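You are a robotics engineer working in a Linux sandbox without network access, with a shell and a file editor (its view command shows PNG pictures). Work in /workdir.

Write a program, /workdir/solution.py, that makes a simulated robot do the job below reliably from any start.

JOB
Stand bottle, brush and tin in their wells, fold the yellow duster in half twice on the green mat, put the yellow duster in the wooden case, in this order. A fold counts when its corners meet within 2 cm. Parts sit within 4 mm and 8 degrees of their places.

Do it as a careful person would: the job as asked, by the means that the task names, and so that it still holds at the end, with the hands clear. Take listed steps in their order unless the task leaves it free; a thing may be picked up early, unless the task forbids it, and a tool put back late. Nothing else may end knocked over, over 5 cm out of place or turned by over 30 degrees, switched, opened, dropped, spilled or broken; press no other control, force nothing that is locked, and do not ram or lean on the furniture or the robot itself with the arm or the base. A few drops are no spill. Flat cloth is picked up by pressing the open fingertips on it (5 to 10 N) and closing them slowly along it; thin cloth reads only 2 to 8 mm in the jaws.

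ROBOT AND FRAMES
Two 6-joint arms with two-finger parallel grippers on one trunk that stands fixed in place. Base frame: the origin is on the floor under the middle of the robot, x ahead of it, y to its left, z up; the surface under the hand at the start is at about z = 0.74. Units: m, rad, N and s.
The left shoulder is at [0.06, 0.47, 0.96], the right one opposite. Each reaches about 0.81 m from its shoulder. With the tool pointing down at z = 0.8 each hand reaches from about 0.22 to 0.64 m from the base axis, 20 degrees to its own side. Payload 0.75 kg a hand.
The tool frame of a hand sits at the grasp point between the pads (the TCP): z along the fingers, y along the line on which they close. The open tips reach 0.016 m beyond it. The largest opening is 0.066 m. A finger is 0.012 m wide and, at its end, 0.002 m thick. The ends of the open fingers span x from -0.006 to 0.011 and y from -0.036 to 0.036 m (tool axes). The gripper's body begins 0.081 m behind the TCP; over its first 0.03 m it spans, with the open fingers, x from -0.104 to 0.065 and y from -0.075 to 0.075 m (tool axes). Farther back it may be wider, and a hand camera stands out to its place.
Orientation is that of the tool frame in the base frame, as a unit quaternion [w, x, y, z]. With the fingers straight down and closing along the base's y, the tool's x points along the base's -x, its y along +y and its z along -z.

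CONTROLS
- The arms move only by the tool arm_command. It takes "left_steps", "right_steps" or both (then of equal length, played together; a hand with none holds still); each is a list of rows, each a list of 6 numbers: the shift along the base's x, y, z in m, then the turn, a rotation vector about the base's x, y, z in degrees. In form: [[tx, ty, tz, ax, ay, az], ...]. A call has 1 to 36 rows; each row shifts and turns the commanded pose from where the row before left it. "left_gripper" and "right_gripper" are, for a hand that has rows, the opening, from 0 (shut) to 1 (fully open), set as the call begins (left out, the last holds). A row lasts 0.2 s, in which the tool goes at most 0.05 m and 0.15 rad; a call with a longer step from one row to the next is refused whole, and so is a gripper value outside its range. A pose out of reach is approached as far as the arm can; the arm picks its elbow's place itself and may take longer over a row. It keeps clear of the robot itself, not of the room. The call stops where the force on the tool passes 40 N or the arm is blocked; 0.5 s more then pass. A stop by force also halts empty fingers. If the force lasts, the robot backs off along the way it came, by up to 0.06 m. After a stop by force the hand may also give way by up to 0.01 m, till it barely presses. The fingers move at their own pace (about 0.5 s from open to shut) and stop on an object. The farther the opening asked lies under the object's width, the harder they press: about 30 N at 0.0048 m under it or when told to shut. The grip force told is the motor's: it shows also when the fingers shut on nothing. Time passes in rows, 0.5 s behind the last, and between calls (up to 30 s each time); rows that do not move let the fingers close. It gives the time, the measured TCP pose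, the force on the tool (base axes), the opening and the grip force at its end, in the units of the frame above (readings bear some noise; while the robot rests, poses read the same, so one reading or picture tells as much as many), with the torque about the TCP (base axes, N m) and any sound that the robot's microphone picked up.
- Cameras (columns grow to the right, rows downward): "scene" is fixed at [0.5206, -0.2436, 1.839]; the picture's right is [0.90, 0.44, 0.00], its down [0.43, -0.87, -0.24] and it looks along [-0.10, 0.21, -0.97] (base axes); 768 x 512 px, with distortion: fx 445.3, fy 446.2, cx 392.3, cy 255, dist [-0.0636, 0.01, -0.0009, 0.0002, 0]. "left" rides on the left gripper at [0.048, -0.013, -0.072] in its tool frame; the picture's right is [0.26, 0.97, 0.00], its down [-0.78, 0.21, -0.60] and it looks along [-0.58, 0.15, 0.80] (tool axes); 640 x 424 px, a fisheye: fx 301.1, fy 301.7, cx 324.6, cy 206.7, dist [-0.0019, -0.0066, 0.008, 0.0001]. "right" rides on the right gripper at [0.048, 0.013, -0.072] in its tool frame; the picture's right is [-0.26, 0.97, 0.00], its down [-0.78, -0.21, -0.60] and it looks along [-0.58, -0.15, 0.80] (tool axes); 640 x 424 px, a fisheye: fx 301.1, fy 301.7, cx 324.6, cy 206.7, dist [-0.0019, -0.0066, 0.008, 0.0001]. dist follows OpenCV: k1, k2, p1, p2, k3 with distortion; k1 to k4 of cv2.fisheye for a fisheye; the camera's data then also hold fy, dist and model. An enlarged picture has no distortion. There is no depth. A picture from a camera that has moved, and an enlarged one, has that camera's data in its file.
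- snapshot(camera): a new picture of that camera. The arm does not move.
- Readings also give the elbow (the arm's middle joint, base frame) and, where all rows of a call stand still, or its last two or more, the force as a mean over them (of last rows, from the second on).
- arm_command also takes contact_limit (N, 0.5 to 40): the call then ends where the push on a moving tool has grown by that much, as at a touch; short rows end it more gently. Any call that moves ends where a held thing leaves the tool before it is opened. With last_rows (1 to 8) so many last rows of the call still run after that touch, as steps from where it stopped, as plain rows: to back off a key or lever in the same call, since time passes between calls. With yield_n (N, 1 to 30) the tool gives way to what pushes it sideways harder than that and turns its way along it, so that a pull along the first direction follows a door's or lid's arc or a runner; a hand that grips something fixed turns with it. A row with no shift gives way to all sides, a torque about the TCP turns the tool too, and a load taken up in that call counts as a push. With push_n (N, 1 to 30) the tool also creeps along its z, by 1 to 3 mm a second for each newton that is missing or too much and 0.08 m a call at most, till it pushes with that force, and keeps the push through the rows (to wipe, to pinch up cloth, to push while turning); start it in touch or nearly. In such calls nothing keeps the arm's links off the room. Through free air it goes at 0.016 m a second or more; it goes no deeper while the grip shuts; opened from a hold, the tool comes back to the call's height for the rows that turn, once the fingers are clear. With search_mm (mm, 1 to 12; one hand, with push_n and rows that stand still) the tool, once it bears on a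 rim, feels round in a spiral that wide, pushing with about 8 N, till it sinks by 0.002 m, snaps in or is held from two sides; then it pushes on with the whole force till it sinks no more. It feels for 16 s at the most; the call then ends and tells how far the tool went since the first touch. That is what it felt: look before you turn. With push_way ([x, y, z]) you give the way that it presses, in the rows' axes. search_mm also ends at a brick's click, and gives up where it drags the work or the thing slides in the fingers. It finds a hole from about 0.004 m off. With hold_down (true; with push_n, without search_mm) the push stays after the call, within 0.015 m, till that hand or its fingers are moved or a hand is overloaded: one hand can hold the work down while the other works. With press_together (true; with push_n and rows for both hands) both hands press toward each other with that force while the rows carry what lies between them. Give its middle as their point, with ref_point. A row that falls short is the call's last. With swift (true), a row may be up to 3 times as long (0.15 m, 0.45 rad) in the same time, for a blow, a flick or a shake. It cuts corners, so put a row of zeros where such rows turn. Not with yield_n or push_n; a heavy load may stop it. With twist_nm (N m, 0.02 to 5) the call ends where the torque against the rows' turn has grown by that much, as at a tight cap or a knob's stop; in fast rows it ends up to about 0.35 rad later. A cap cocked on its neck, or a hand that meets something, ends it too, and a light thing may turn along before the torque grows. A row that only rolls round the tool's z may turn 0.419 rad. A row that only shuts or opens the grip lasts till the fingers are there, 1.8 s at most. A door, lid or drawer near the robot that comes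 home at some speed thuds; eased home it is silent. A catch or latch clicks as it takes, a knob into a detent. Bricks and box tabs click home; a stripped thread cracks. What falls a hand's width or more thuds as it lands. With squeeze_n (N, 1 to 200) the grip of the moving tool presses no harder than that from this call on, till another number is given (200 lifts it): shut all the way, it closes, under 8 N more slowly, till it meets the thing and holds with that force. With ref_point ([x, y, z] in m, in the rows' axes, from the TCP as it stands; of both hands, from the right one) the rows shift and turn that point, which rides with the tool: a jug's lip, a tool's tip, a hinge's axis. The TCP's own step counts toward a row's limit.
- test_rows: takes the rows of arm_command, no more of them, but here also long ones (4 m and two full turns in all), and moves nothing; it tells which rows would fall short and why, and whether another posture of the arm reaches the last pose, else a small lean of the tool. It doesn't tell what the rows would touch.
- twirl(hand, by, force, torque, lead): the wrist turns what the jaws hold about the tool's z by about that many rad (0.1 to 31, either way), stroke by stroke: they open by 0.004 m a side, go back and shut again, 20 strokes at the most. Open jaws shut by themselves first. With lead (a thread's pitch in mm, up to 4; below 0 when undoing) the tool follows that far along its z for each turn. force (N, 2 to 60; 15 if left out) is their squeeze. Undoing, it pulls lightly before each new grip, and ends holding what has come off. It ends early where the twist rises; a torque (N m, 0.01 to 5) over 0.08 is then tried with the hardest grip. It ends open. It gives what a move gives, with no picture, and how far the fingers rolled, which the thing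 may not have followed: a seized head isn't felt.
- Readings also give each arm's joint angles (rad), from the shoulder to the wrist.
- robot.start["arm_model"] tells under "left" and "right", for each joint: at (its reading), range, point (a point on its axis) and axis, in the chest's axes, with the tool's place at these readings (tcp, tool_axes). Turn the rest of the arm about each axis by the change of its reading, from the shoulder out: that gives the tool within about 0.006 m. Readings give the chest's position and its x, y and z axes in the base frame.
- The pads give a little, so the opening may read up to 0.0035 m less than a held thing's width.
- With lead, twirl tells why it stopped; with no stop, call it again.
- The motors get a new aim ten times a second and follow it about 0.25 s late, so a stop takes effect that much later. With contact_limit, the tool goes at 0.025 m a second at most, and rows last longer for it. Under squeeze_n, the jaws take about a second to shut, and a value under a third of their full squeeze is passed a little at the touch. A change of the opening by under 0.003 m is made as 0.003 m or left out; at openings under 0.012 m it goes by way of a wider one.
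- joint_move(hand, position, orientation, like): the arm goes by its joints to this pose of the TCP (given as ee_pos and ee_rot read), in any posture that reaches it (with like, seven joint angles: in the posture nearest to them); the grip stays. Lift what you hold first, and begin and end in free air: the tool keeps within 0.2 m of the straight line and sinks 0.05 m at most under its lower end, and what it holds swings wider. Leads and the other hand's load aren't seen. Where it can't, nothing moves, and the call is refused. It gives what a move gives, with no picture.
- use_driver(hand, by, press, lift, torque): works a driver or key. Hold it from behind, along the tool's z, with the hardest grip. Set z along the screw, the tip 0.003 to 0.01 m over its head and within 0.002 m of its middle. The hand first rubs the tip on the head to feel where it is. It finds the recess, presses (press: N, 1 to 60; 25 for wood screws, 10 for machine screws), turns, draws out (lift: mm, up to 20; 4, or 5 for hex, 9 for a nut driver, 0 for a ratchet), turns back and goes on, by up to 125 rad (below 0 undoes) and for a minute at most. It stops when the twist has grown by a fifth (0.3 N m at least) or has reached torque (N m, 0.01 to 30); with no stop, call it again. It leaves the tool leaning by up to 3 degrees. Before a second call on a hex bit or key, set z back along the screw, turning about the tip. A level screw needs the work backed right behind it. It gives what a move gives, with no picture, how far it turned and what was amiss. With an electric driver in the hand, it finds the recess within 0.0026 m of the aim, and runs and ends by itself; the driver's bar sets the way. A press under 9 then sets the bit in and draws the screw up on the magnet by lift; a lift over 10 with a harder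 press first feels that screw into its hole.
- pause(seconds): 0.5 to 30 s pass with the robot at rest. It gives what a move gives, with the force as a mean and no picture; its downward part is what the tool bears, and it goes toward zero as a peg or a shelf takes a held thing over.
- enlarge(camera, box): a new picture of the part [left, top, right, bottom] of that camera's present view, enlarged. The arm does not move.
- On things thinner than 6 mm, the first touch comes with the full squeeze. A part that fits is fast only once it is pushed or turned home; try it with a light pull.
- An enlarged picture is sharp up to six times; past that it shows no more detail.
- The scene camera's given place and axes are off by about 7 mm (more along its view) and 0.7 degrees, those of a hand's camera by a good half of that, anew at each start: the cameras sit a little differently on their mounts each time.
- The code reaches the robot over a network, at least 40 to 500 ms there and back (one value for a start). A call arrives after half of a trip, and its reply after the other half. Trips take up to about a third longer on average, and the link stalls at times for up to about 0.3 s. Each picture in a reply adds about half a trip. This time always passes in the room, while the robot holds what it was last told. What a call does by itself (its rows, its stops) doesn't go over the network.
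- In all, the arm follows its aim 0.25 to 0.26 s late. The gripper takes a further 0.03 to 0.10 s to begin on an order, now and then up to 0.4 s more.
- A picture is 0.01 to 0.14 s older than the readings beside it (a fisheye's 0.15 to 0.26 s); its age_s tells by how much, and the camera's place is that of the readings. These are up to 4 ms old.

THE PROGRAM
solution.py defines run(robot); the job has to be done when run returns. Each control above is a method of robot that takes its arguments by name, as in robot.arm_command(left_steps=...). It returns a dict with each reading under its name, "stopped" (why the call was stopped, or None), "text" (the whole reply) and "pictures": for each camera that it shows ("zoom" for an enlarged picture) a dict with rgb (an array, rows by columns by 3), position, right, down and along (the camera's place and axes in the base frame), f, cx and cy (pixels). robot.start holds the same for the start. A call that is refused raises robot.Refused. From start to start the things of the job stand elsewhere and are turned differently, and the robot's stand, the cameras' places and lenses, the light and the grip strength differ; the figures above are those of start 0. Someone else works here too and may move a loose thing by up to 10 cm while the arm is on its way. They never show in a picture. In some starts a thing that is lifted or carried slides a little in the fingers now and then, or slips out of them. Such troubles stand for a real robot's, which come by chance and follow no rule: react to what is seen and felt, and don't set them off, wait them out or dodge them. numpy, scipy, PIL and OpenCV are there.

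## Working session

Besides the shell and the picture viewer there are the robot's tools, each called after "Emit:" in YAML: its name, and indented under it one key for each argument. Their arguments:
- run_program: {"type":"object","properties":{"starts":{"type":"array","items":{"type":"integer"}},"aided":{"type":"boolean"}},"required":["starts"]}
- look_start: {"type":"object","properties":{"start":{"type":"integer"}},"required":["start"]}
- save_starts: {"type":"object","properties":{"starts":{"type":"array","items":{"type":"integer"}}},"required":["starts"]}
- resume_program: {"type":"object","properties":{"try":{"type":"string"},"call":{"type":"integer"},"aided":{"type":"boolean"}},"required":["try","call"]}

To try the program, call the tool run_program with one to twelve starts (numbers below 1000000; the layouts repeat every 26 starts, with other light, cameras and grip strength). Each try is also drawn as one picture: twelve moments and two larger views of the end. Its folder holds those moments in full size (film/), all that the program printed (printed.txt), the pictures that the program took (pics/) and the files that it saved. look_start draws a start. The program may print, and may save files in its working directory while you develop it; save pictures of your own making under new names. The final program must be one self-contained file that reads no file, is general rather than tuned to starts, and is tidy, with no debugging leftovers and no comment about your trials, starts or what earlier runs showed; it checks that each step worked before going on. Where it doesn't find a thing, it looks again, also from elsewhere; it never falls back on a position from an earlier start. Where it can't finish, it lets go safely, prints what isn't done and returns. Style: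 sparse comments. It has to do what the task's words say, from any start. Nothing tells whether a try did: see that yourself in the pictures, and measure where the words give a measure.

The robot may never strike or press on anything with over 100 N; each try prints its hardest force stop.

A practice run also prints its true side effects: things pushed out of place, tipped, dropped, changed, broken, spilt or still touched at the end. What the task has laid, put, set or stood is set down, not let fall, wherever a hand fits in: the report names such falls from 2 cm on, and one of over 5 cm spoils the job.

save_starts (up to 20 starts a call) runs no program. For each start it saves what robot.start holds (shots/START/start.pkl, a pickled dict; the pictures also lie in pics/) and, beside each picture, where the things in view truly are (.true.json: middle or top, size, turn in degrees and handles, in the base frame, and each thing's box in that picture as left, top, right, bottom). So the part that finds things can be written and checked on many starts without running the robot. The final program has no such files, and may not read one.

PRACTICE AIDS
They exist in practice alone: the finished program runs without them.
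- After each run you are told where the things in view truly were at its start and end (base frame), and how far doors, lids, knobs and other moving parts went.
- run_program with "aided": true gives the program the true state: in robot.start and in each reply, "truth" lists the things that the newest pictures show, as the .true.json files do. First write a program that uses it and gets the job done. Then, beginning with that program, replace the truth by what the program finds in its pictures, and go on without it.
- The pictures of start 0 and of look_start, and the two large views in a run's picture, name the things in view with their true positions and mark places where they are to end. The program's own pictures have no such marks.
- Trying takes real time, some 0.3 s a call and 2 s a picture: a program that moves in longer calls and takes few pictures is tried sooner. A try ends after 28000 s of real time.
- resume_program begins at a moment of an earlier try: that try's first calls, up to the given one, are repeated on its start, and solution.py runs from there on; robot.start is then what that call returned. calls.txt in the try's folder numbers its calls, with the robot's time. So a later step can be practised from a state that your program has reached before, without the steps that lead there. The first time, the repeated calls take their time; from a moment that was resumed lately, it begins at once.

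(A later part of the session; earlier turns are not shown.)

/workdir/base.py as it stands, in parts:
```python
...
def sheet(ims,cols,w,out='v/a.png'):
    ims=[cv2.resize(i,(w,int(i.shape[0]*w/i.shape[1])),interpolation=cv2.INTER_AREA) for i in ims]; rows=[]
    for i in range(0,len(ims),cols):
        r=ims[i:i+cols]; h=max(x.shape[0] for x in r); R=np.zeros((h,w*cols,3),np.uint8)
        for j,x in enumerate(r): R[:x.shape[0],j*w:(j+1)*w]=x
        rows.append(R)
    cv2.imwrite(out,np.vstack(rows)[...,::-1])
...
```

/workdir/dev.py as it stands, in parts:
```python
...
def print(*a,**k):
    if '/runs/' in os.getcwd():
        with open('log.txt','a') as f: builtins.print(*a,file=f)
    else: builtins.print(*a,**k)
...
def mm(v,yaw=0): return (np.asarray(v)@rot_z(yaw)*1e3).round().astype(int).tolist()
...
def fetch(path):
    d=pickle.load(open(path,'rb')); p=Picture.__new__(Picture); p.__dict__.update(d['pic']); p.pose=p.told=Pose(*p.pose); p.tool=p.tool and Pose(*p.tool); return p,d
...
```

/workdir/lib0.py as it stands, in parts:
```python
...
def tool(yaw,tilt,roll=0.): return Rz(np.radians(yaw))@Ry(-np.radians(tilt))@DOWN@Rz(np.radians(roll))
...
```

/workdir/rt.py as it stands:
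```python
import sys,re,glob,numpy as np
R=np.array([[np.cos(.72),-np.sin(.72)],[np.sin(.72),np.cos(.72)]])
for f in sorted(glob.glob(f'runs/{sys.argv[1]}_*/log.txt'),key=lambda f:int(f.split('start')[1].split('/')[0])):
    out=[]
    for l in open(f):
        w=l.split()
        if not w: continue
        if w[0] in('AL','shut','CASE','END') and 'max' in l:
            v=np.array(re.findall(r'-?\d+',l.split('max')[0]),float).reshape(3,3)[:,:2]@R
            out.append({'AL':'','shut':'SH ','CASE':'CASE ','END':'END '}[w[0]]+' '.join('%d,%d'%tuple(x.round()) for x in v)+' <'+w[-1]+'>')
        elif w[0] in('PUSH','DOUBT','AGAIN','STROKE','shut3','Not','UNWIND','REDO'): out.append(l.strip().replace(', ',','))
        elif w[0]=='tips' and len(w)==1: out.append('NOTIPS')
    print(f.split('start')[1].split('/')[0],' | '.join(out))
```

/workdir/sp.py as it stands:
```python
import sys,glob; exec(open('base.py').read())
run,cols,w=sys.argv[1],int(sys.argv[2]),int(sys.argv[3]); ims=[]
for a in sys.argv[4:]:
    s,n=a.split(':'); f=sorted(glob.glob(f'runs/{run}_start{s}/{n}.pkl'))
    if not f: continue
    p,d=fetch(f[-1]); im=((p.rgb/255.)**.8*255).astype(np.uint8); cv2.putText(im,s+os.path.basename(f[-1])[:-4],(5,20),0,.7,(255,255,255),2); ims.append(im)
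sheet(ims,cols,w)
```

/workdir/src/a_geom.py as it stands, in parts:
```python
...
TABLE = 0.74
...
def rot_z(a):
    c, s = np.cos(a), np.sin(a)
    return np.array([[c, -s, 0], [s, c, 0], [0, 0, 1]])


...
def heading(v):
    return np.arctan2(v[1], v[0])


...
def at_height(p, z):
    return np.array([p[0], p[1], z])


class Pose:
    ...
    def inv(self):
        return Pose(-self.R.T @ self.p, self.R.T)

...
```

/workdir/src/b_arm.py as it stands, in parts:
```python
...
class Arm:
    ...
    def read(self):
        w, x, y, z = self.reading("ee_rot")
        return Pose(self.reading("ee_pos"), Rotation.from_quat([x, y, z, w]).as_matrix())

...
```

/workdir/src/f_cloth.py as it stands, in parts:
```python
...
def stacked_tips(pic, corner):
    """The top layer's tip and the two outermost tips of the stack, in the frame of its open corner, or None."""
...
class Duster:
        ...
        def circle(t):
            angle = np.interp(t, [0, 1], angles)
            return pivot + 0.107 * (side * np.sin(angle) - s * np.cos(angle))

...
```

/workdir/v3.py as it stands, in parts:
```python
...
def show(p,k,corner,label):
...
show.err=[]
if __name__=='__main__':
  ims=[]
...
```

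Emit:
run_program:
  starts: [0,5,6,8,14,18,24,25,34,36,39,48]
  aided: true

```text
start 0: the program ran to its end; ended at 264 s after 143 calls; force stops 1, the hardest at 40 N; side effects: none; picture: runs/134_start0/film.png
truly, at the start (base frame, m): fluid bottle middle [0.514, 0.292, 0.782], turned -84.0 degrees; record brush middle [0.303, 0.301, 0.759], turned 68.0 degrees; putty tin middle [0.591, 0.306, 0.757], turned -131.0 degrees; yellow duster middle [0.525, -0.204, 0.74], its own corners [[0.407, -0.043, 0.741], [0.382, -0.331, 0.741], [0.634, -0.359, 0.741], [0.659, -0.071, 0.743]], 100% lying open; green mat top [0.435, -0.03, 0.74], turned 90.0 degrees; wooden case top [0.496, 0.11, 0.745], turned -90.0 degrees; wooden case middle [0.525, 0.11, 0.755], turned -90.0 degrees
truly, at the end (base frame, m): fluid bottle middle [0.466, 0.648, 0.782], turned 41.0 degrees; record brush middle [0.263, 0.326, 0.759], turned 101.0 degrees; putty tin middle [0.566, 0.544, 0.757], turned 78.0 degrees; yellow duster middle [0.343, 0.514, 0.748], its own corners [[0.391, 0.429, 0.755], [0.386, 0.43, 0.757], [0.383, 0.448, 0.753], [0.394, 0.443, 0.746]], 28% lying open; green mat top [0.435, -0.03, 0.74], turned 90.0 degrees; wooden case top [0.355, 0.529, 0.745], turned -91.0 degrees; wooden case middle [0.384, 0.528, 0.755], turned -91.0 degrees; switch spacer middle [0.475, -0.668, 0.807], turned -90.0 degrees; switch spacer middle [0.475, -0.732, 0.807], turned -90.0 degrees; green wafer middle [0.475, -0.7, 0.795], turned -90.0 degrees; selector base middle [0.475, -0.7, 0.8], turned -90.0 degrees; scrap tray middle [0.49, -0.5, 0.752], turned -90.0 degrees; new wafer middle [0.45, -0.895, 0.765], turned -90.0 degrees

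start 5: the program ran to its end; ended at 238 s after 115 calls; force stops 0; side effects: none; picture: runs/134_start5/film.png
truly, at the start (base frame, m): fluid bottle middle [0.699, 0.239, 0.782], turned 128.0 degrees; record brush middle [0.219, 0.2, 0.759], turned -72.0 degrees; putty tin middle [0.565, 0.284, 0.757], turned -22.0 degrees; yellow duster middle [0.568, -0.205, 0.74], its own corners [[0.402, -0.096, 0.741], [0.479, -0.374, 0.741], [0.725, -0.312, 0.741], [0.648, -0.034, 0.743]], 100% lying open; green mat top [0.435, -0.03, 0.74], turned 90.0 degrees; wooden case top [0.496, 0.11, 0.745], turned -90.0 degrees; wooden case middle [0.525, 0.11, 0.755], turned -90.0 degrees
truly, at the end (base frame, m): fluid bottle middle [0.699, 0.239, 0.782], turned 128.0 degrees; record brush middle [0.219, 0.2, 0.759], turned -72.0 degrees; putty tin middle [0.521, 0.644, 0.757], turned 171.0 degrees; yellow duster middle [0.364, 0.52, 0.75], its own corners [[0.411, 0.446, 0.753], [0.405, 0.443, 0.752], [0.408, 0.443, 0.753], [0.41, 0.441, 0.746]], 26% lying open; green mat top [0.435, -0.03, 0.74], turned 90.0 degrees; wooden case top [0.373, 0.52, 0.745], turned -91.0 degrees; wooden case middle [0.402, 0.52, 0.755], turned -91.0 degrees; switch spacer middle [0.475, -0.668, 0.807], turned -90.0 degrees; switch spacer middle [0.475, -0.732, 0.807], turned -90.0 degrees; green wafer middle [0.475, -0.7, 0.795], turned -90.0 degrees; selector base middle [0.475, -0.7, 0.8], turned -90.0 degrees; scrap tray middle [0.49, -0.5, 0.752], turned -90.0 degrees; new wafer middle [0.45, -0.895, 0.765], turned -90.0 degrees; scale plate middle [0.545, -0.895, 0.764], turned -90.0 degrees

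start 6: the program ran to its end; ended at 293 s after 171 calls; force stops 1, the hardest at 40 N; side effects: none; picture: runs/134_start6/film.png
truly, at the start (base frame, m): fluid bottle middle [0.393, 0.061, 0.782], turned 27.0 degrees; record brush middle [0.541, 0.217, 0.759], turned 1.0 degrees; putty tin middle [0.288, 0.166, 0.757], turned -77.0 degrees; yellow duster middle [0.557, -0.335, 0.74], its own corners [[0.487, -0.148, 0.741], [0.386, -0.419, 0.741], [0.621, -0.513, 0.741], [0.722, -0.243, 0.743]], 100% lying open; green mat top [0.485, -0.13, 0.74], turned 90.0 degrees; wooden case top [0.546, 0.01, 0.745], turned -90.0 degrees
truly, at the end (base frame, m): fluid bottle middle [0.309, 0.092, 0.756], turned 76.0 degrees; record brush middle [0.397, 0.65, 0.759], turned -9.0 degrees; putty tin middle [0.288, 0.166, 0.757], turned -77.0 degrees; yellow duster middle [0.366, 0.515, 0.752], its own corners [[0.415, 0.424, 0.752], [0.363, 0.502, 0.756], [0.42, 0.441, 0.752], [0.441, 0.446, 0.746]], 29% lying open; green mat top [0.485, -0.13, 0.74], turned 90.0 degrees; wooden case top [0.365, 0.523, 0.745], turned -89.0 degrees; wooden case middle [0.394, 0.523, 0.755], turned -89.0 degrees; switch spacer middle [0.525, -0.768, 0.807], turned -90.0 degrees; switch spacer middle [0.525, -0.768, 0.783], turned -90.0 degrees; green wafer middle [0.525, -0.8, 0.795], turned -90.0 degrees; switch spacer middle [0.525, -0.832, 0.807], turned -90.0 degrees; scrap tray middle [0.54, -0.6, 0.752], turned -90.0 degrees; selector base middle [0.525, -0.8, 0.8], turned -90.0 degrees

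start 8: the program ran to its end; ended at 253 s after 169 calls; force stops 1, the hardest at 40 N; side effects: none; picture: runs/134_start8/film.png
truly, at the start (base frame, m): fluid bottle middle [0.702, 0.256, 0.782], turned 22.0 degrees; record brush middle [0.578, 0.409, 0.759], turned -168.0 degrees; putty tin middle [0.467, 0.426, 0.757], turned 88.0 degrees; yellow duster middle [0.501, -0.119, 0.74], its own corners [[0.337, -0.006, 0.741], [0.408, -0.287, 0.741], [0.655, -0.23, 0.741], [0.584, 0.051, 0.743]], 100% lying open; green mat top [0.435, 0.07, 0.74], turned 90.0 degrees; wooden case top [0.496, 0.21, 0.745], turned -90.0 degrees; wooden case middle [0.525, 0.21, 0.755], turned -90.0 degrees
truly, at the end (base frame, m): fluid bottle middle [0.702, 0.256, 0.782], turned 22.0 degrees; record brush middle [0.502, 0.641, 0.759], turned 176.0 degrees; putty tin middle [0.437, 0.651, 0.757], turned -42.0 degrees; yellow duster middle [0.376, 0.51, 0.749], its own corners [[0.419, 0.427, 0.746], [0.411, 0.43, 0.758], [0.418, 0.437, 0.759], [0.414, 0.436, 0.746]], 27% lying open; green mat top [0.435, 0.07, 0.74], turned 90.0 degrees; wooden case top [0.376, 0.53, 0.745], turned -94.0 degrees; wooden case middle [0.405, 0.527, 0.755], turned -94.0 degrees; switch spacer middle [0.475, -0.632, 0.807], turned -90.0 degrees; green wafer middle [0.475, -0.6, 0.795], turned -90.0 degrees; switch spacer middle [0.475, -0.632, 0.783], turned -90.0 degrees; selector base middle [0.475, -0.6, 0.8], turned -90.0 degrees; new wafer middle [0.45, -0.795, 0.765], turned -90.0 degrees; scale plate middle [0.545, -0.795, 0.764], turned -90.0 degrees; parking board middle [0.55, -0.795, 0.751], turned -90.0 degrees; scrap tray middle [0.49, -0.4, 0.752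], turned -90.0 degrees

start 14: the program ran to its end; ended at 246 s after 131 calls; force stops 2, the hardest at 40 N; side effects: none; picture: runs/134_start14/film.png
truly, at the start (base frame, m): fluid bottle middle [0.555, 0.272, 0.782], turned -86.0 degrees; record brush middle [0.319, 0.129, 0.759], turned -114.0 degrees; putty tin middle [0.406, 0.213, 0.757], turned -65.0 degrees; yellow duster middle [0.464, -0.269, 0.74], its own corners [[0.341, -0.111, 0.741], [0.325, -0.4, 0.741], [0.578, -0.42, 0.741], [0.594, -0.132, 0.743]], 100% lying open; green mat top [0.435, -0.08, 0.74], turned 90.0 degrees; wooden case top [0.496, 0.06, 0.745], turned -90.0 degrees; wooden case middle [0.525, 0.06, 0.755], turned -90.0 degrees
truly, at the end (base frame, m): fluid bottle middle [0.517, 0.638, 0.782], turned 89.0 degrees; record brush middle [0.312, 0.133, 0.759], turned -100.0 degrees; putty tin middle [0.347, 0.656, 0.757], turned 133.0 degrees; yellow duster middle [0.369, 0.508, 0.748], its own corners [[0.413, 0.424, 0.754], [0.404, 0.427, 0.755], [0.427, 0.443, 0.753], [0.436, 0.446, 0.746]], 29% lying open; green mat top [0.435, -0.08, 0.74], turned 90.0 degrees; wooden case top [0.374, 0.521, 0.745], turned -91.0 degrees; wooden case middle [0.403, 0.52, 0.755], turned -91.0 degrees; switch spacer middle [0.475, -0.718, 0.807], turned -90.0 degrees; green wafer middle [0.475, -0.75, 0.795], turned -90.0 degrees; switch spacer middle [0.475, -0.718, 0.783], turned -90.0 degrees; switch spacer middle [0.475, -0.782, 0.807], turned -90.0 degrees; selector base middle [0.475, -0.75, 0.8], turned -90.0 degrees; scrap tray middle [0.49, -0.55, 0.752], turned -90.0 degrees; new wafer middle [0.45, -0.945, 0.765], turned -90.0 degrees

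start 18: the program ran to its end; ended at 233 s after 149 calls; force stops 3, the hardest at 40 N; side effects: none; picture: runs/134_start18/film.png
truly, at the start (base frame, m): fluid bottle middle [0.676, 0.212, 0.782], turned 67.0 degrees; record brush middle [0.582, 0.241, 0.759], turned 87.0 degrees; putty tin middle [0.292, 0.098, 0.757], turned -62.0 degrees; yellow duster middle [0.486, -0.209, 0.74], its own corners [[0.345, -0.069, 0.741], [0.365, -0.357, 0.741], [0.618, -0.346, 0.741], [0.598, -0.057, 0.743]], 100% lying open; green mat top [0.435, -0.08, 0.74], turned 90.0 degrees; wooden case top [0.496, 0.06, 0.745], turned -90.0 degrees; wooden case middle [0.525, 0.06, 0.755], turned -90.0 degrees
truly, at the end (base frame, m): fluid bottle middle [0.676, 0.212, 0.782], turned 67.0 degrees; record brush middle [0.48, 0.656, 0.759], turned 89.0 degrees; putty tin middle [0.292, 0.098, 0.757], turned -62.0 degrees; yellow duster middle [0.364, 0.493, 0.75], its own corners [[0.396, 0.413, 0.754], [0.403, 0.413, 0.755], [0.401, 0.413, 0.761], [0.424, 0.432, 0.746]], 28% lying open; green mat top [0.435, -0.08, 0.74], turned 90.0 degrees; wooden case top [0.378, 0.514, 0.745], turned -91.0 degrees; wooden case middle [0.407, 0.513, 0.755], turned -91.0 degrees; switch spacer middle [0.475, -0.718, 0.807], turned -90.0 degrees; green wafer middle [0.475, -0.75, 0.795], turned -90.0 degrees; switch spacer middle [0.475, -0.718, 0.783], turned -90.0 degrees; switch spacer middle [0.475, -0.782, 0.807], turned -90.0 degrees; selector base middle [0.475, -0.75, 0.8], turned -90.0 degrees; scrap tray middle [0.49, -0.55, 0.752], turned -90.0 degrees; new wafer middle [0.45, -0.945, 0.765], turned -90.0 degrees

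start 24: the program ran to its end; ended at 316 s after 169 calls; force stops 1, the hardest at 40 N; side effects: none; picture: runs/134_start24/film.png
truly, at the start (base frame, m): fluid bottle middle [0.459, 0.168, 0.782], turned -23.0 degrees; record brush middle [0.287, 0.098, 0.759], turned 39.0 degrees; putty tin middle [0.569, 0.225, 0.757], turned 11.0 degrees; yellow duster middle [0.531, -0.314, 0.74], its own corners [[0.424, -0.145, 0.741], [0.379, -0.431, 0.741], [0.629, -0.476, 0.741], [0.674, -0.19, 0.743]], 100% lying open; green mat top [0.435, -0.13, 0.74], turned 90.0 degrees; wooden case top [0.496, 0.01, 0.745], turned -90.0 degrees; wooden case middle [0.525, 0.01, 0.755], turned -90.0 degrees
truly, at the end (base frame, m): fluid bottle middle [0.34, 0.645, 0.782], turned -17.0 degrees; record brush middle [0.287, 0.098, 0.759], turned 39.0 degrees; putty tin middle [0.526, 0.643, 0.757], turned -162.0 degrees; yellow duster middle [0.355, 0.495, 0.75], its own corners [[0.402, 0.422, 0.751], [0.394, 0.422, 0.75], [0.412, 0.43, 0.756], [0.421, 0.434, 0.746]], 28% lying open; green mat top [0.435, -0.13, 0.74], turned 90.0 degrees; wooden case top [0.362, 0.523, 0.745], turned -92.0 degrees; wooden case middle [0.391, 0.522, 0.755], turned -92.0 degrees; switch spacer middle [0.475, -0.768, 0.807], turned -90.0 degrees; switch spacer middle [0.475, -0.768, 0.783], turned -90.0 degrees; green wafer middle [0.475, -0.8, 0.795], turned -90.0 degrees; switch spacer middle [0.475, -0.832, 0.807], turned -90.0 degrees; scrap tray middle [0.49, -0.6, 0.752], turned -90.0 degrees; selector base middle [0.475, -0.8, 0.8], turned -90.0 degrees

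start 25: the program ran to its end; ended at 245 s after 155 calls; force stops 2, the hardest at 40 N; side effects: none; picture: runs/134_start25/film.png
truly, at the start (base frame, m): fluid bottle middle [0.533, 0.261, 0.782], turned -79.0 degrees; record brush middle [0.616, 0.282, 0.759], turned -165.0 degrees; putty tin middle [0.344, 0.197, 0.757], turned 70.0 degrees; yellow duster middle [0.529, -0.255, 0.74], its own corners [[0.381, -0.123, 0.741], [0.416, -0.41, 0.741], [0.668, -0.384, 0.741], [0.633, -0.097, 0.743]], 100% lying open; green mat top [0.435, -0.03, 0.74], turned 90.0 degrees; wooden case top [0.496, 0.11, 0.745], turned -90.0 degrees; wooden case middle [0.525, 0.11, 0.755], turned -90.0 degrees; scrap tray middle [0.49, -0.5, 0.752], turned -90.0 degrees
truly, at the end (base frame, m): fluid bottle middle [0.468, 0.63, 0.782], turned 148.0 degrees; record brush middle [0.524, 0.626, 0.759], turned 177.0 degrees; putty tin middle [0.307, 0.22, 0.757], turned 137.0 degrees; yellow duster middle [0.371, 0.501, 0.75], its own corners [[0.419, 0.422, 0.75], [0.432, 0.433, 0.753], [0.433, 0.437, 0.753], [0.421, 0.431, 0.746]], 27% lying open; green mat top [0.435, -0.03, 0.74], turned 90.0 degrees; wooden case top [0.375, 0.513, 0.745], turned -93.0 degrees; wooden case middle [0.404, 0.512, 0.755], turned -93.0 degrees; switch spacer middle [0.475, -0.668, 0.807], turned -90.0 degrees; switch spacer middle [0.475, -0.732, 0.807], turned -90.0 degrees; green wafer middle [0.475, -0.7, 0.795], turned -90.0 degrees; switch spacer middle [0.475, -0.668, 0.783], turned -90.0 degrees; selector base middle [0.475, -0.7, 0.8], turned -90.0 degrees; new wafer middle [0.45, -0.895, 0.765], turned -90.0 degrees; scrap tray middle [0.49, -0.5, 0.752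], turned -90.0 degrees

start 34: the program ran to its end; ended at 211 s after 129 calls; force stops 2, the hardest at 40 N; side effects: none; picture: runs/134_start34/film.png
truly, at the start (base frame, m): fluid bottle middle [0.702, 0.256, 0.782], turned 22.0 degrees; record brush middle [0.578, 0.409, 0.759], turned -168.0 degrees; putty tin middle [0.467, 0.426, 0.757], turned 88.0 degrees; yellow duster middle [0.501, -0.119, 0.74], its own corners [[0.337, -0.006, 0.741], [0.408, -0.287, 0.741], [0.655, -0.23, 0.741], [0.584, 0.051, 0.743]], 100% lying open; green mat top [0.435, 0.07, 0.74], turned 90.0 degrees; wooden case top [0.496, 0.21, 0.745], turned -90.0 degrees; wooden case middle [0.525, 0.21, 0.755], turned -90.0 degrees
truly, at the end (base frame, m): fluid bottle middle [0.702, 0.256, 0.782], turned 22.0 degrees; record brush middle [0.497, 0.633, 0.759], turned 178.0 degrees; putty tin middle [0.43, 0.641, 0.757], turned -30.0 degrees; yellow duster middle [0.367, 0.514, 0.749], its own corners [[0.42, 0.437, 0.752], [0.412, 0.433, 0.749], [0.418, 0.445, 0.754], [0.415, 0.439, 0.746]], 26% lying open; green mat top [0.435, 0.07, 0.74], turned 90.0 degrees; wooden case top [0.376, 0.518, 0.745], turned -92.0 degrees; wooden case middle [0.405, 0.517, 0.755], turned -92.0 degrees; switch spacer middle [0.475, -0.632, 0.807], turned -90.0 degrees; green wafer middle [0.475, -0.6, 0.795], turned -90.0 degrees; switch spacer middle [0.475, -0.632, 0.783], turned -90.0 degrees; selector base middle [0.475, -0.6, 0.8], turned -90.0 degrees; new wafer middle [0.45, -0.795, 0.765], turned -90.0 degrees; scale plate middle [0.545, -0.795, 0.764], turned -90.0 degrees; parking board middle [0.55, -0.795, 0.751], turned -90.0 degrees; scrap tray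 middle [0.49, -0.4, 0.752], turned -90.0 degrees

start 36: the program ran to its end; ended at 283 s after 157 calls; force stops 1, the hardest at 40 N; side effects: none; picture: runs/134_start36/film.png
truly, at the start (base frame, m): fluid bottle middle [0.644, 0.43, 0.782], turned 54.0 degrees; record brush middle [0.479, 0.422, 0.759], turned 15.0 degrees; putty tin middle [0.575, 0.385, 0.757], turned -39.0 degrees; yellow duster middle [0.55, -0.104, 0.74], its own corners [[0.44, 0.063, 0.741], [0.401, -0.224, 0.741], [0.651, -0.264, 0.741], [0.691, 0.022, 0.743]], 100% lying open; green mat top [0.435, 0.07, 0.74], turned 90.0 degrees; wooden case top [0.496, 0.21, 0.745], turned -90.0 degrees; wooden case middle [0.525, 0.21, 0.755], turned -90.0 degrees
truly, at the end (base frame, m): fluid bottle middle [0.644, 0.43, 0.782], turned 54.0 degrees; record brush middle [0.403, 0.65, 0.759], turned -20.0 degrees; putty tin middle [0.536, 0.635, 0.757], turned 163.0 degrees; yellow duster middle [0.364, 0.498, 0.751], its own corners [[0.416, 0.44, 0.746], [0.413, 0.414, 0.752], [0.41, 0.414, 0.752], [0.413, 0.441, 0.746]], 28% lying open; green mat top [0.435, 0.07, 0.74], turned 90.0 degrees; wooden case top [0.374, 0.514, 0.745], turned -91.0 degrees; wooden case middle [0.403, 0.513, 0.755], turned -91.0 degrees; new wafer middle [0.45, -0.795, 0.765], turned -90.0 degrees; selector base middle [0.475, -0.6, 0.8], turned -90.0 degrees; scale plate middle [0.545, -0.795, 0.764], turned -90.0 degrees; parking board middle [0.55, -0.795, 0.751], turned -90.0 degrees

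start 39: the program ran to its end; ended at 214 s after 129 calls; force stops 1, the hardest at 40 N; side effects: none; picture: runs/134_start39/film.png
truly, at the start (base frame, m): fluid bottle middle [0.661, 0.303, 0.782], turned -94.0 degrees; record brush middle [0.467, 0.367, 0.759], turned -27.0 degrees; putty tin middle [0.346, 0.286, 0.757], turned -169.0 degrees; yellow duster middle [0.499, -0.167, 0.74], its own corners [[0.367, -0.018, 0.741], [0.369, -0.307, 0.741], [0.622, -0.31, 0.741], [0.62, -0.021, 0.743]], 100% lying open; green mat top [0.435, 0.02, 0.74], turned 90.0 degrees; wooden case top [0.496, 0.16, 0.745], turned -90.0 degrees; wooden case middle [0.525, 0.16, 0.755], turned -90.0 degrees
truly, at the end (base frame, m): fluid bottle middle [0.661, 0.303, 0.782], turned -94.0 degrees; record brush middle [0.386, 0.659, 0.759], turned -24.0 degrees; putty tin middle [0.28, 0.321, 0.757], turned -61.0 degrees; yellow duster middle [0.374, 0.521, 0.748], its own corners [[0.43, 0.444, 0.747], [0.422, 0.445, 0.757], [0.423, 0.455, 0.758], [0.422, 0.443, 0.746]], 26% lying open; green mat top [0.435, 0.02, 0.74], turned 90.0 degrees; wooden case top [0.372, 0.517, 0.745], turned -92.0 degrees; wooden case middle [0.401, 0.516, 0.755], turned -92.0 degrees; switch spacer middle [0.475, -0.682, 0.807], turned -90.0 degrees; switch spacer middle [0.475, -0.618, 0.807], turned -90.0 degrees; green wafer middle [0.475, -0.65, 0.795], turned -90.0 degrees; switch spacer middle [0.475, -0.618, 0.783], turned -90.0 degrees; selector base middle [0.475, -0.65, 0.8], turned -90.0 degrees; new wafer middle [0.45, -0.845, 0.765], turned -90.0 degrees; scrap tray middle [0.49, -0.45, 0.752], turned -90.0 degrees; scale plate middle [0.545, -0.845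, 0.764], turned -90.0 degrees; parking board middle [0.55, -0.845, 0.751], turned -90.0 degrees

start 48: the program ran to its end; ended at 219 s after 133 calls; force stops 1, the hardest at 40 N; side effects: none; picture: runs/134_start48/film.png
truly, at the start (base frame, m): fluid bottle middle [0.701, 0.239, 0.782], turned -169.0 degrees; record brush middle [0.372, 0.361, 0.759], turned 133.0 degrees; putty tin middle [0.455, 0.34, 0.757], turned 44.0 degrees; yellow duster middle [0.549, -0.145, 0.74], its own corners [[0.435, 0.018, 0.741], [0.403, -0.27, 0.741], [0.655, -0.303, 0.741], [0.686, -0.015, 0.743]], 100% lying open; green mat top [0.435, 0.02, 0.74], turned 90.0 degrees; wooden case top [0.496, 0.16, 0.745], turned -90.0 degrees; wooden case middle [0.525, 0.16, 0.755], turned -90.0 degrees
truly, at the end (base frame, m): fluid bottle middle [0.701, 0.239, 0.782], turned -169.0 degrees; record brush middle [0.254, 0.591, 0.759], turned -101.0 degrees; putty tin middle [0.41, 0.641, 0.757], turned -111.0 degrees; yellow duster middle [0.372, 0.517, 0.748], its own corners [[0.421, 0.434, 0.748], [0.416, 0.437, 0.759], [0.416, 0.448, 0.757], [0.414, 0.437, 0.746]], 26% lying open; green mat top [0.435, 0.02, 0.74], turned 90.0 degrees; wooden case top [0.375, 0.517, 0.745], turned -91.0 degrees; wooden case middle [0.404, 0.516, 0.755], turned -91.0 degrees; switch spacer middle [0.475, -0.682, 0.807], turned -90.0 degrees; green wafer middle [0.475, -0.65, 0.795], turned -90.0 degrees; selector base middle [0.475, -0.65, 0.8], turned -90.0 degrees; new wafer middle [0.45, -0.845, 0.765], turned -90.0 degrees; scrap tray middle [0.49, -0.45, 0.752], turned -90.0 degrees; scale plate middle [0.545, -0.845, 0.764], turned -90.0 degrees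; parking board middle [0.55, -0.845, 0.751], turned -90.0 degrees; burnt wafer middle [0.61, -0.66, 0.743], turned -98.0 degrees
```

```bash
cd /workdir && python3 rt.py 134; cat > v4.py <<'E'
exec(open('v3.py').read().split("if __name__")[0])
ims=[]
for s in sys.argv[2:]:
  for f in sorted(glob.glob(f'runs/{sys.argv[1]}_start{s}/al?.pkl')):
    p,d=fetch(f); c=Pose(*d['corner']); im=show(p,d['true'],c,s+' '+f[-5])
    k=c.inv()@d['true']
    for q,n in zip(k,'ABCD'): cv2.putText(im,n,(int(q[0]/.0005+190)-4,int(279-(q[1]/.0005+190))+4),0,.4,(0,0,0),1)
    ims.append(im)
sheet(ims,7,230)
E
python3 v4.py 134 0 6 14 18 24 36
```

```text
0 8,-9 2,-15 -15,-14 <22/22> | PUSH [19,2] | 8,-9 4,-15 -10,-17 <20/20> | PUSH [8,1] | 8,-9 4,-13 -8,-17 <18/19> | shut3 1.9 | SH 10,-11 7,-17 -8,-17 <19/22> | 9,-11 4,-15 -11,-5 <21/21>
5 -3,7 11,-12 9,-11 <23/24> | shut3 3.1 | SH -4,5 1,-10 -1,-7 <15/15> | -3,4 -5,-2 -3,0 <7/9>
6 -6,1 -102,0 -5,0 <102/102> | PUSH [0,-8] | -5,-1 -102,0 -8,-6 <102/102> | shut3 1.6 | SH -5,-1 -96,-13 -16,5 <98/98> | -4,-6 -96,-12 -22,18 <96/97> | PUSH [11,-17] | 1,-23 -93,-17 -11,-1 <95/95> | PUSH [1,-20] | -1,-34 -94,-22 -10,-19 <96/97>
8 7,-1 -7,-8 -18,-11 <27/27> | PUSH [14,9] | 9,0 -3,-2 -11,-4 <21/22> | PUSH [11,-4] | 10,-1 3,-1 -5,-4 <15/17> | shut3 2.5 | SH 10,-4 -10,1 -19,2 <29/30> | 10,-1 -12,9 -20,15 <34/35> | PUSH [18,-8] | 11,-3 -4,2 -5,17 <25/29> | PUSH [11,-16] | 10,-2 3,-6 2,4 <10/16>
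14 -2,-11 -11,-14 -10,-18 <21/23> | shut3 1.8 | SH 3,-19 -6,-22 -8,-15 <23/25> | 0,-18 -6,-24 -6,7 <30/30> | PUSH [1,-15] | 3,-32 -6,-37 -4,-9 <37/38>
18 0,-18 9,-3 9,-3 <18/18> | shut3 1.6 | SH 1,-19 7,-5 5,-4 <19/19> | 0,-18 1,-3 -1,9 <28/28> | PUSH [0,-20] | -4,-34 -1,-21 -6,-20 <34/35> | PUSH [13,-15] | -4,-34 0,-28 -1,-30 <34/35>
24 0,-4 -6,-11 -7,-15 <16/18> | PUSH [1,8] | -1,-4 -5,-9 -6,-10 <12/14> | shut3 8.8 | SH 1,-5 -6,-10 -10,-6 <11/15> | -1,-1 -9,-6 -14,25 <31/31> | PUSH [6,-19] | 1,-21 -6,-29 -7,2 <31/31> | PUSH [4,-12] | -4,-22 -8,-29 -3,-9 <30/30>
25 2,-8 4,-6 4,-11 <12/14> | shut3 2.2 | SH 2,-11 3,-7 1,-9 <11/12> | 5,-8 2,-3 -2,7 <17/17> | PUSH [2,-16] | 6,-9 5,-10 1,-9 <11/12> | PUSH [0,20] | 5,-7 6,10 3,13 <21/21>
34 6,3 3,-9 -5,-6 <14/14> | shut3 6.1 | SH 6,3 1,-9 -8,-3 <16/16> | 4,3 -2,-5 -9,11 <17/18> | PUSH [11,-5] | 5,2 3,-6 -3,6 <13/14>
36 -2,11 17,-11 12,-3 <30/30> | PUSH [0,-13] | -3,10 17,-12 9,-15 <30/30> | shut3 2.0 | SH -3,10 17,-12 9,-12 <30/31> | 2,6 23,-9 14,9 <26/26> | PUSH [2,-16] | 2,1 21,-18 17,-10 <28/29> | PUSH [1,-13] | 3,2 20,-18 18,-20 <27/28>
39 5,1 -1,-12 -12,-12 <21/22> | PUSH [8,-2] | 6,1 -1,-12 -10,-13 <22/24> | shut3 4.2 | SH 6,0 2,-15 -8,-13 <20/22> | 5,7 -2,1 -8,9 <13/17>
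48 6,-2 3,-18 -8,-21 <25/25> | PUSH [10,7] | 10,4 10,-7 -2,-9 <18/20> | shut3 3.2 | SH 11,1 8,-9 -4,-9 <17/21> | 7,3 1,2 -7,9 <15/17>
```

View /workdir/v/a.png

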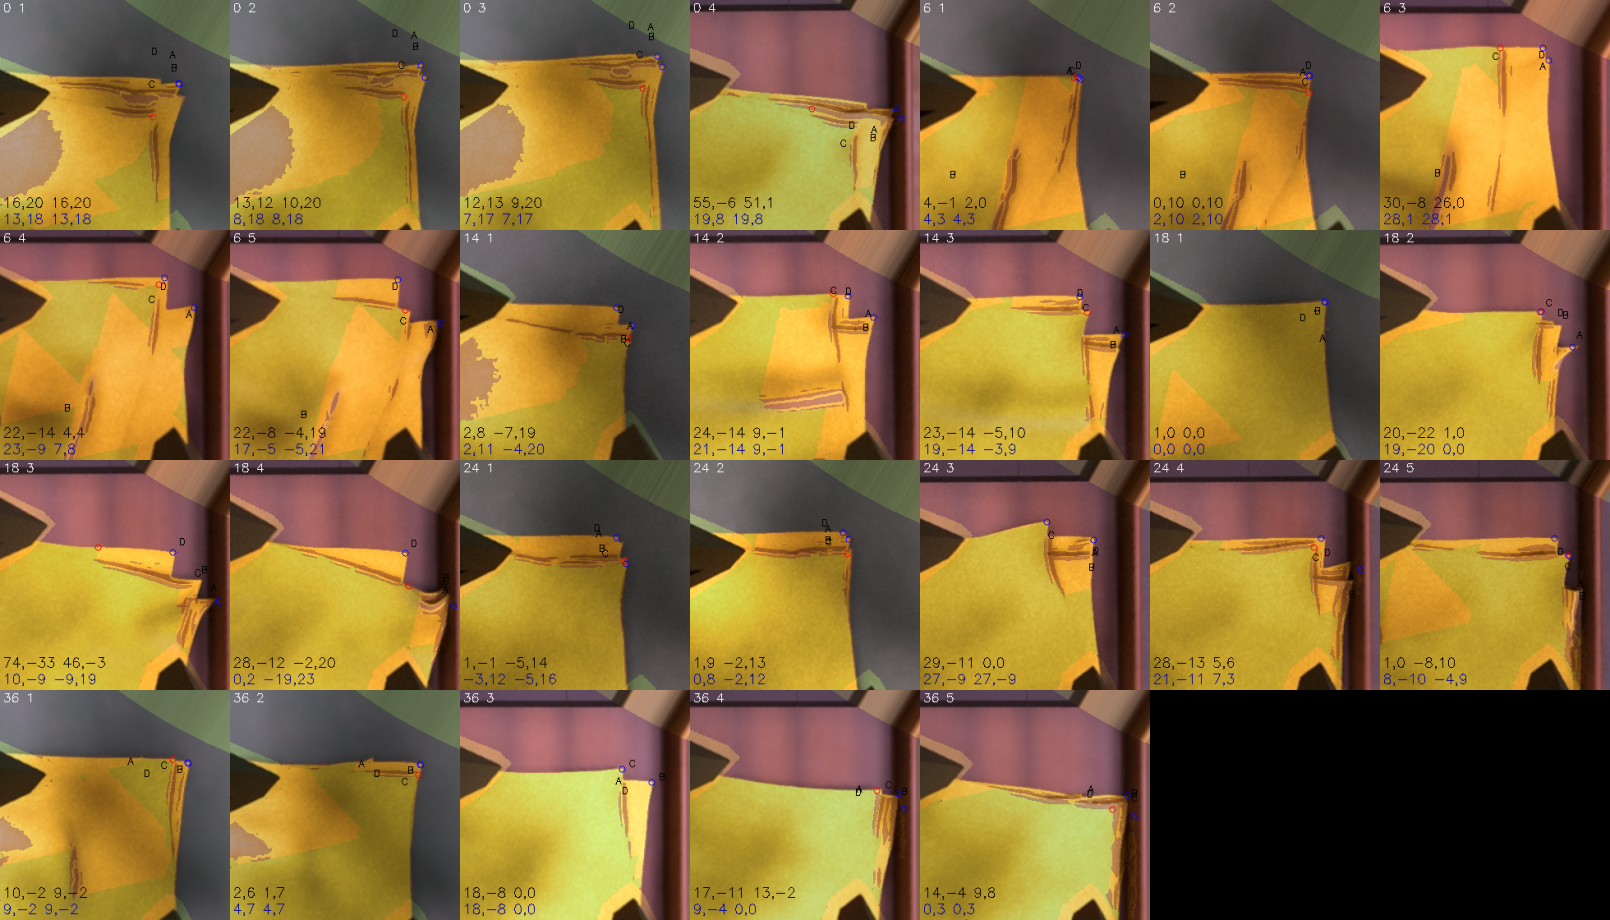

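```bash
cd /workdir && cat > st.py <<'E'
import re,glob,numpy as np
np.set_printoptions(precision=2,suppress=True,linewidth=200)
X=[];names=[]
for f in sorted(glob.glob('runs/13[1-9]_*/log.txt')):
    L=open(f).read()
    try:
        e1=np.array(eval(re.findall(r'e1 (.*)',L)[-1]),float); al=np.array(eval(re.search(r'AL (.*) max',L).group(1)),float)
        off=np.array(eval(re.findall(r'off (.*)',L)[-1]),float); at=np.array(eval(re.findall(r'\nat (.*)',L)[-1]),float); dep=np.array(eval(re.findall(r'dep (.*)',L)[-1]),float)
    except Exception as e: continue
    if abs(al).max()>45: continue
    X.append(np.r_[e1.ravel(),al[0,:2],(al[1]-al[2])[:2],al[2,:2],off[:,:2].ravel(),at.ravel(),dep]); names.append(f[5:-8])
X=np.array(X); n='ADu ADa ADz BCu BCa BCz ADs ADo BCs BCo Cs Co oLu oLa oRu oRa Ld Ll Rd Rl dd dl'.split()
print(len(X)); print(' '.join(f'{a}:{m:.1f}±{s:.1f}' for a,m,s in zip(n,X.mean(0),X.std(0))))
C=np.corrcoef(X.T)
for i in range(12):
    print(n[i],' '.join(f'{n[j]}:{C[i,j]:.2f}' for j in range(len(n)) if j!=i and abs(C[i,j])>.3))
from collections import defaultdict
g=defaultdict(list)
for a,x in zip(names,X): g[a.split('start')[1]].append(x[:12])
w=np.concatenate([(np.array(v)-np.mean(v,0))*np.sqrt(len(v)/(len(v)-1)) for v in g.values() if len(v)>1]); print('within',w.std(0))
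E
python3 st.py; grep -n "well\b\|WELL\|INSERT_X\|HAND_BODY\|CASE_HALF" src/[a-e]*.py | head -20; for s in 14 18 24 8 25 36; do echo $s $(sed -n '/^shut3/,$p' runs/134_start$s/log.txt | grep '^land\|STOP' | cut -c5- | tr -d "'[]" | tr '\n' '|'); done; grep -A3 -h '^dep' runs/134_start6/log.txt
```

```text
47
ADu:4.9±4.8 ADa:-5.4±5.4 ADz:8.6±5.1 BCu:4.6±6.1 BCa:7.8±4.4 BCz:3.2±2.4 ADs:2.6±6.2 ADo:-0.7±5.5 BCs:2.8±5.5 BCo:1.8±5.4 Cs:4.3±6.2 Co:-0.8±11.4 oLu:0.5±1.3 oLa:-0.7±1.5 oRu:0.1±1.1 oRa:0.2±1.2 Ld:24.8±2.0 Ll:-1.0±3.8 Rd:23.1±1.6 Rl:1.3±2.9 dd:21.1±1.3 dl:-1.3±2.0
ADu ADa:0.44 BCa:0.53 BCz:-0.31 ADs:0.35 ADo:-0.66 BCs:-0.35 oLa:0.37 Ll:0.49 dl:0.32
ADa ADu:0.44 BCu:-0.35 BCa:0.70 ADs:0.79 BCo:0.48 oLa:0.36 oRu:-0.31 dl:0.37
ADz 
BCu ADa:-0.35 BCa:-0.47 BCs:-0.37 BCo:-0.49 oRa:-0.52 Rl:-0.50
BCa ADu:0.53 ADa:0.70 BCu:-0.47 ADs:0.70 ADo:-0.46 BCo:0.41
BCz ADu:-0.31 ADs:-0.37 ADo:0.31 Ld:-0.42
ADs ADu:0.35 ADa:0.79 BCa:0.70 BCz:-0.37 ADo:-0.44 BCo:0.49 oLa:0.31 Ll:0.30 dl:0.37
ADo ADu:-0.66 BCa:-0.46 BCz:0.31 ADs:-0.44 BCs:0.60 oRa:0.32 Ll:-0.34 dl:-0.38
BCs ADu:-0.35 BCu:-0.37 ADo:0.60 Cs:-0.50 oLa:-0.36 Rl:0.44 dl:-0.32
BCo ADa:0.48 BCu:-0.49 BCa:0.41 ADs:0.49 Co:-0.50
Cs BCs:-0.50
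Co BCo:-0.50
within [ 2.95  3.71  4.31  4.92  3.52  2.11  4.8   4.79  4.72  5.44  5.68 10.82]
src/c_fit.py:134:CASE_HALF, CASE_HIGH, WALL, FLOOR = np.array([0.13, 0.105]), 0.028, 0.006, 0.005
src/c_fit.py:135:INSERT_X, INSERT_TOP = 0.0672, 0.019
src/c_fit.py:136:WELL_X = 0.097
src/c_fit.py:137:WELL_Y = {"bottle": 0.0735, "brush": 0.0019, "tin": -0.0716}
src/c_fit.py:170:RIM = rectangle(CASE_HALF - WALL / 2, CASE_HIGH - WALL / 2, 0.003, 0.008)
src/c_fit.py:171:FOOT = rectangle(CASE_HALF - WALL / 2, WALL / 2, 0.004, 0.008)
src/c_fit.py:172:INSERT_HALF = np.array([(CASE_HALF[0] - WALL - INSERT_X) / 2, CASE_HALF[1] - WALL])
src/c_fit.py:174:WELL_RIMS = {"bottle": ring(BOTTLE_R + PLAY, INSERT_TOP, 56), "tin": ring(TIN_R + PLAY, INSERT_TOP, 64),
src/c_fit.py:194:        return (np.abs(at_level(points, CASE_HIGH - 0.001)[:, :2]) < CASE_HALF - WALL + 1e-4).all(1)
src/c_fit.py:197:    points = points + [INSERT_X + INSERT_HALF[0], 0, 0]
src/c_fit.py:204:    for name, (points, along, out) in WELL_RIMS.items():
src/c_fit.py:207:        middle = np.array([WELL_X, WELL_Y[name], 0])
src/d_survey.py:35:        out = np.maximum(np.abs(u) - CASE_HALF[0], np.abs(v) - CASE_HALF[1])
src/d_survey.py:36:        holes = (np.abs(u - WELL_X) < 0.019) & (np.abs(v) < 0.092)
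src/d_survey.py:37:        zones = [(1 - wood, (out > 0.005) & (out < 0.02)), (wood, (out < -0.008) & (u < INSERT_X - 0.006)),
src/d_survey.py:38:                 (foam, (out < -WALL) & (u > INSERT_X) & ~holes)]
src/e_parts.py:11:HAND_BODY = np.vstack([lattice([-0.04, -0.075, -0.15], [0.04, 0.075, -0.081], 0.026),
src/e_parts.py:21:    return np.vstack([HAND_BODY, finger, finger * [1, -1, 1]])
src/e_parts.py:42:    x, y = CASE_HALF - WALL / 2
src/e_parts.py:90:    """A thing that goes into a well. Its pose is that of its foot; a long one lies along its x."""
14 9.6>9.4 F8|
18 8.5>6.9 F4| 6.9>6.5 F4| 6.5>5.2 F4| 5.2>4.7 F8| row 5 (left hand): the force on the tool passed its limit at 40 N (the readings| 8.0>7.5 F8| 7.5>7.5 F9|
24 9.3>9.1 F8| 9.9>9.5 F8| 9.5>9.1 F11| 9.1>9.0 F11|
8 8.5>7.0 F3| 7.0>5.9 F4| 5.9>5.4 F8| 5.4>5.3 F13| 9.4>8.5 F4| 8.5>8.0 F7| 8.0>7.9 F10|
25 9.5>9.0 F6| 9.0>8.6 F9| 8.6>8.5 F14| 8.6>8.6 F8|
36 9.5>7.8 F4| 7.8>7.0 F5| 7.0>6.6 F6| 6.6>6.4 F9| 8.1>7.1 F4| 7.1>6.6 F6| 6.6>6.4 F9|
dep [22, -2]
up2 -1.00
shift [-9, 5]
land ['4.5>2.4 F5']
```

```bash
cd /workdir && grep -h '^up2' runs/13[1-4]_*/log.txt | sort | uniq -c | tr '\n' ';'; python3 sp.py 134 3 500 6:up20 6:before20 0:up20 5:up20 8:up20 14:up20
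```

```text
      1 up2 -1.00;     47 up2 0.00;
```

View /workdir/v/a.png

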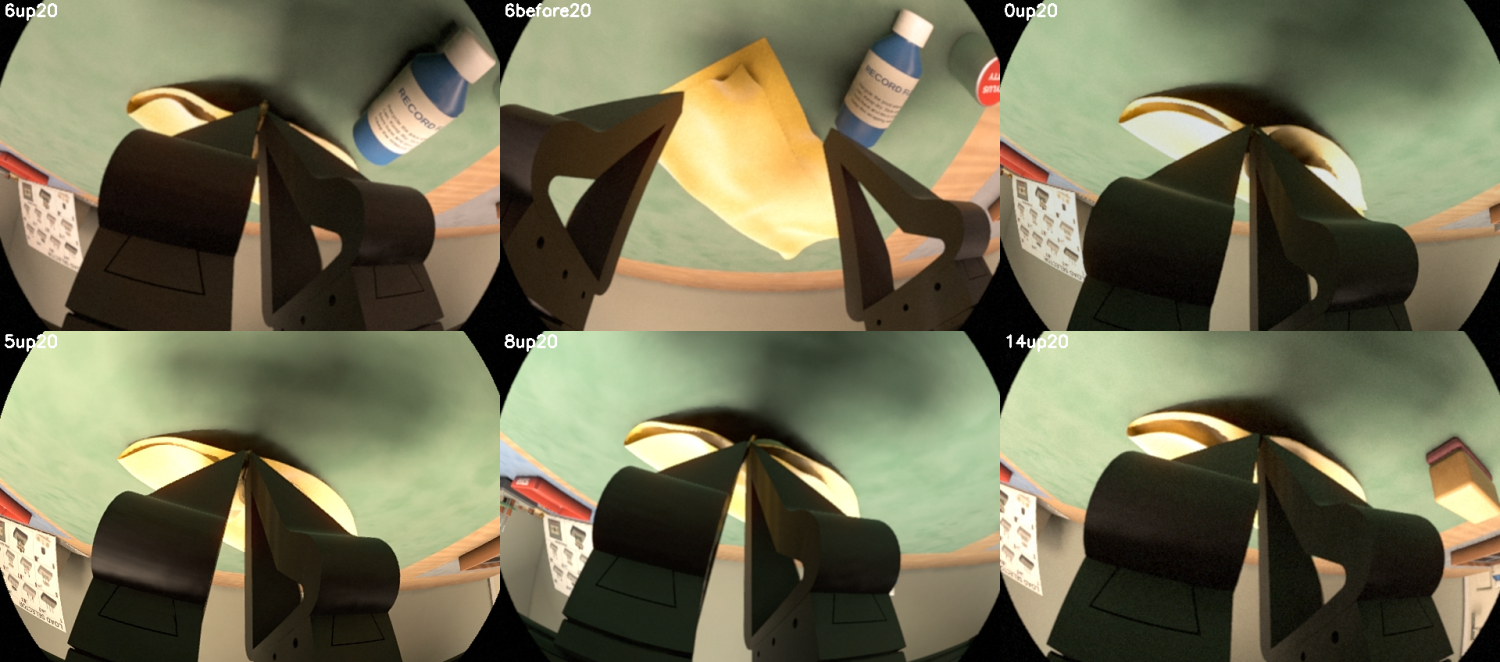

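```bash
cd /workdir && cat > v5.py <<'E'
exec(open('base.py').read())
import re
ims=[]
for f in sorted(glob.glob('runs/13[34]_*/before20.pkl')):
    p,_=fetch(f); _,d=fetch(f.replace('before','up')); L=open(f.replace('before20.pkl','log.txt')).read(); e1=np.array(eval(re.findall(r'e1 (.*)',L)[-1]))[1]
    yaw=heading(p.tool.R[:,0])-np.pi/4; c=Pose(at_height(d['corner'],TABLE+.003),rot_z(yaw)); t=stacked_tips(p,c)
    if t is None: print(f,None); continue
    rgb,marks,top=stacked_tips.dbg; im=rgb.copy(); im[marks]=im[marks]*[.8,.7,1]
    im=np.ascontiguousarray(im.transpose(1,0,2)[::-1]); px=lambda q:(int(q[0]/.0005+190),int(279-(q[1]/.0005+190)))
    for q,cc in zip(t,[(255,0,0),(0,0,255),(0,0,255)]): cv2.circle(im,px(q),4,cc,1)
    cv2.putText(im,f[5:8]+f[14:-13],(3,14),0,.5,(255,255,255),1); cv2.putText(im,str([mm(x)[:2] for x in t]).replace(' ',''),(3,252),0,.5,(0,0,0),1); cv2.putText(im,'%d,%d z%d'%(-e1[0],-e1[1],e1[2]),(3,272),0,.55,(0,0,160),1); ims.append(im)
sheet(ims,8,200)
E
python3 v5.py
```

```text
(no output)
```

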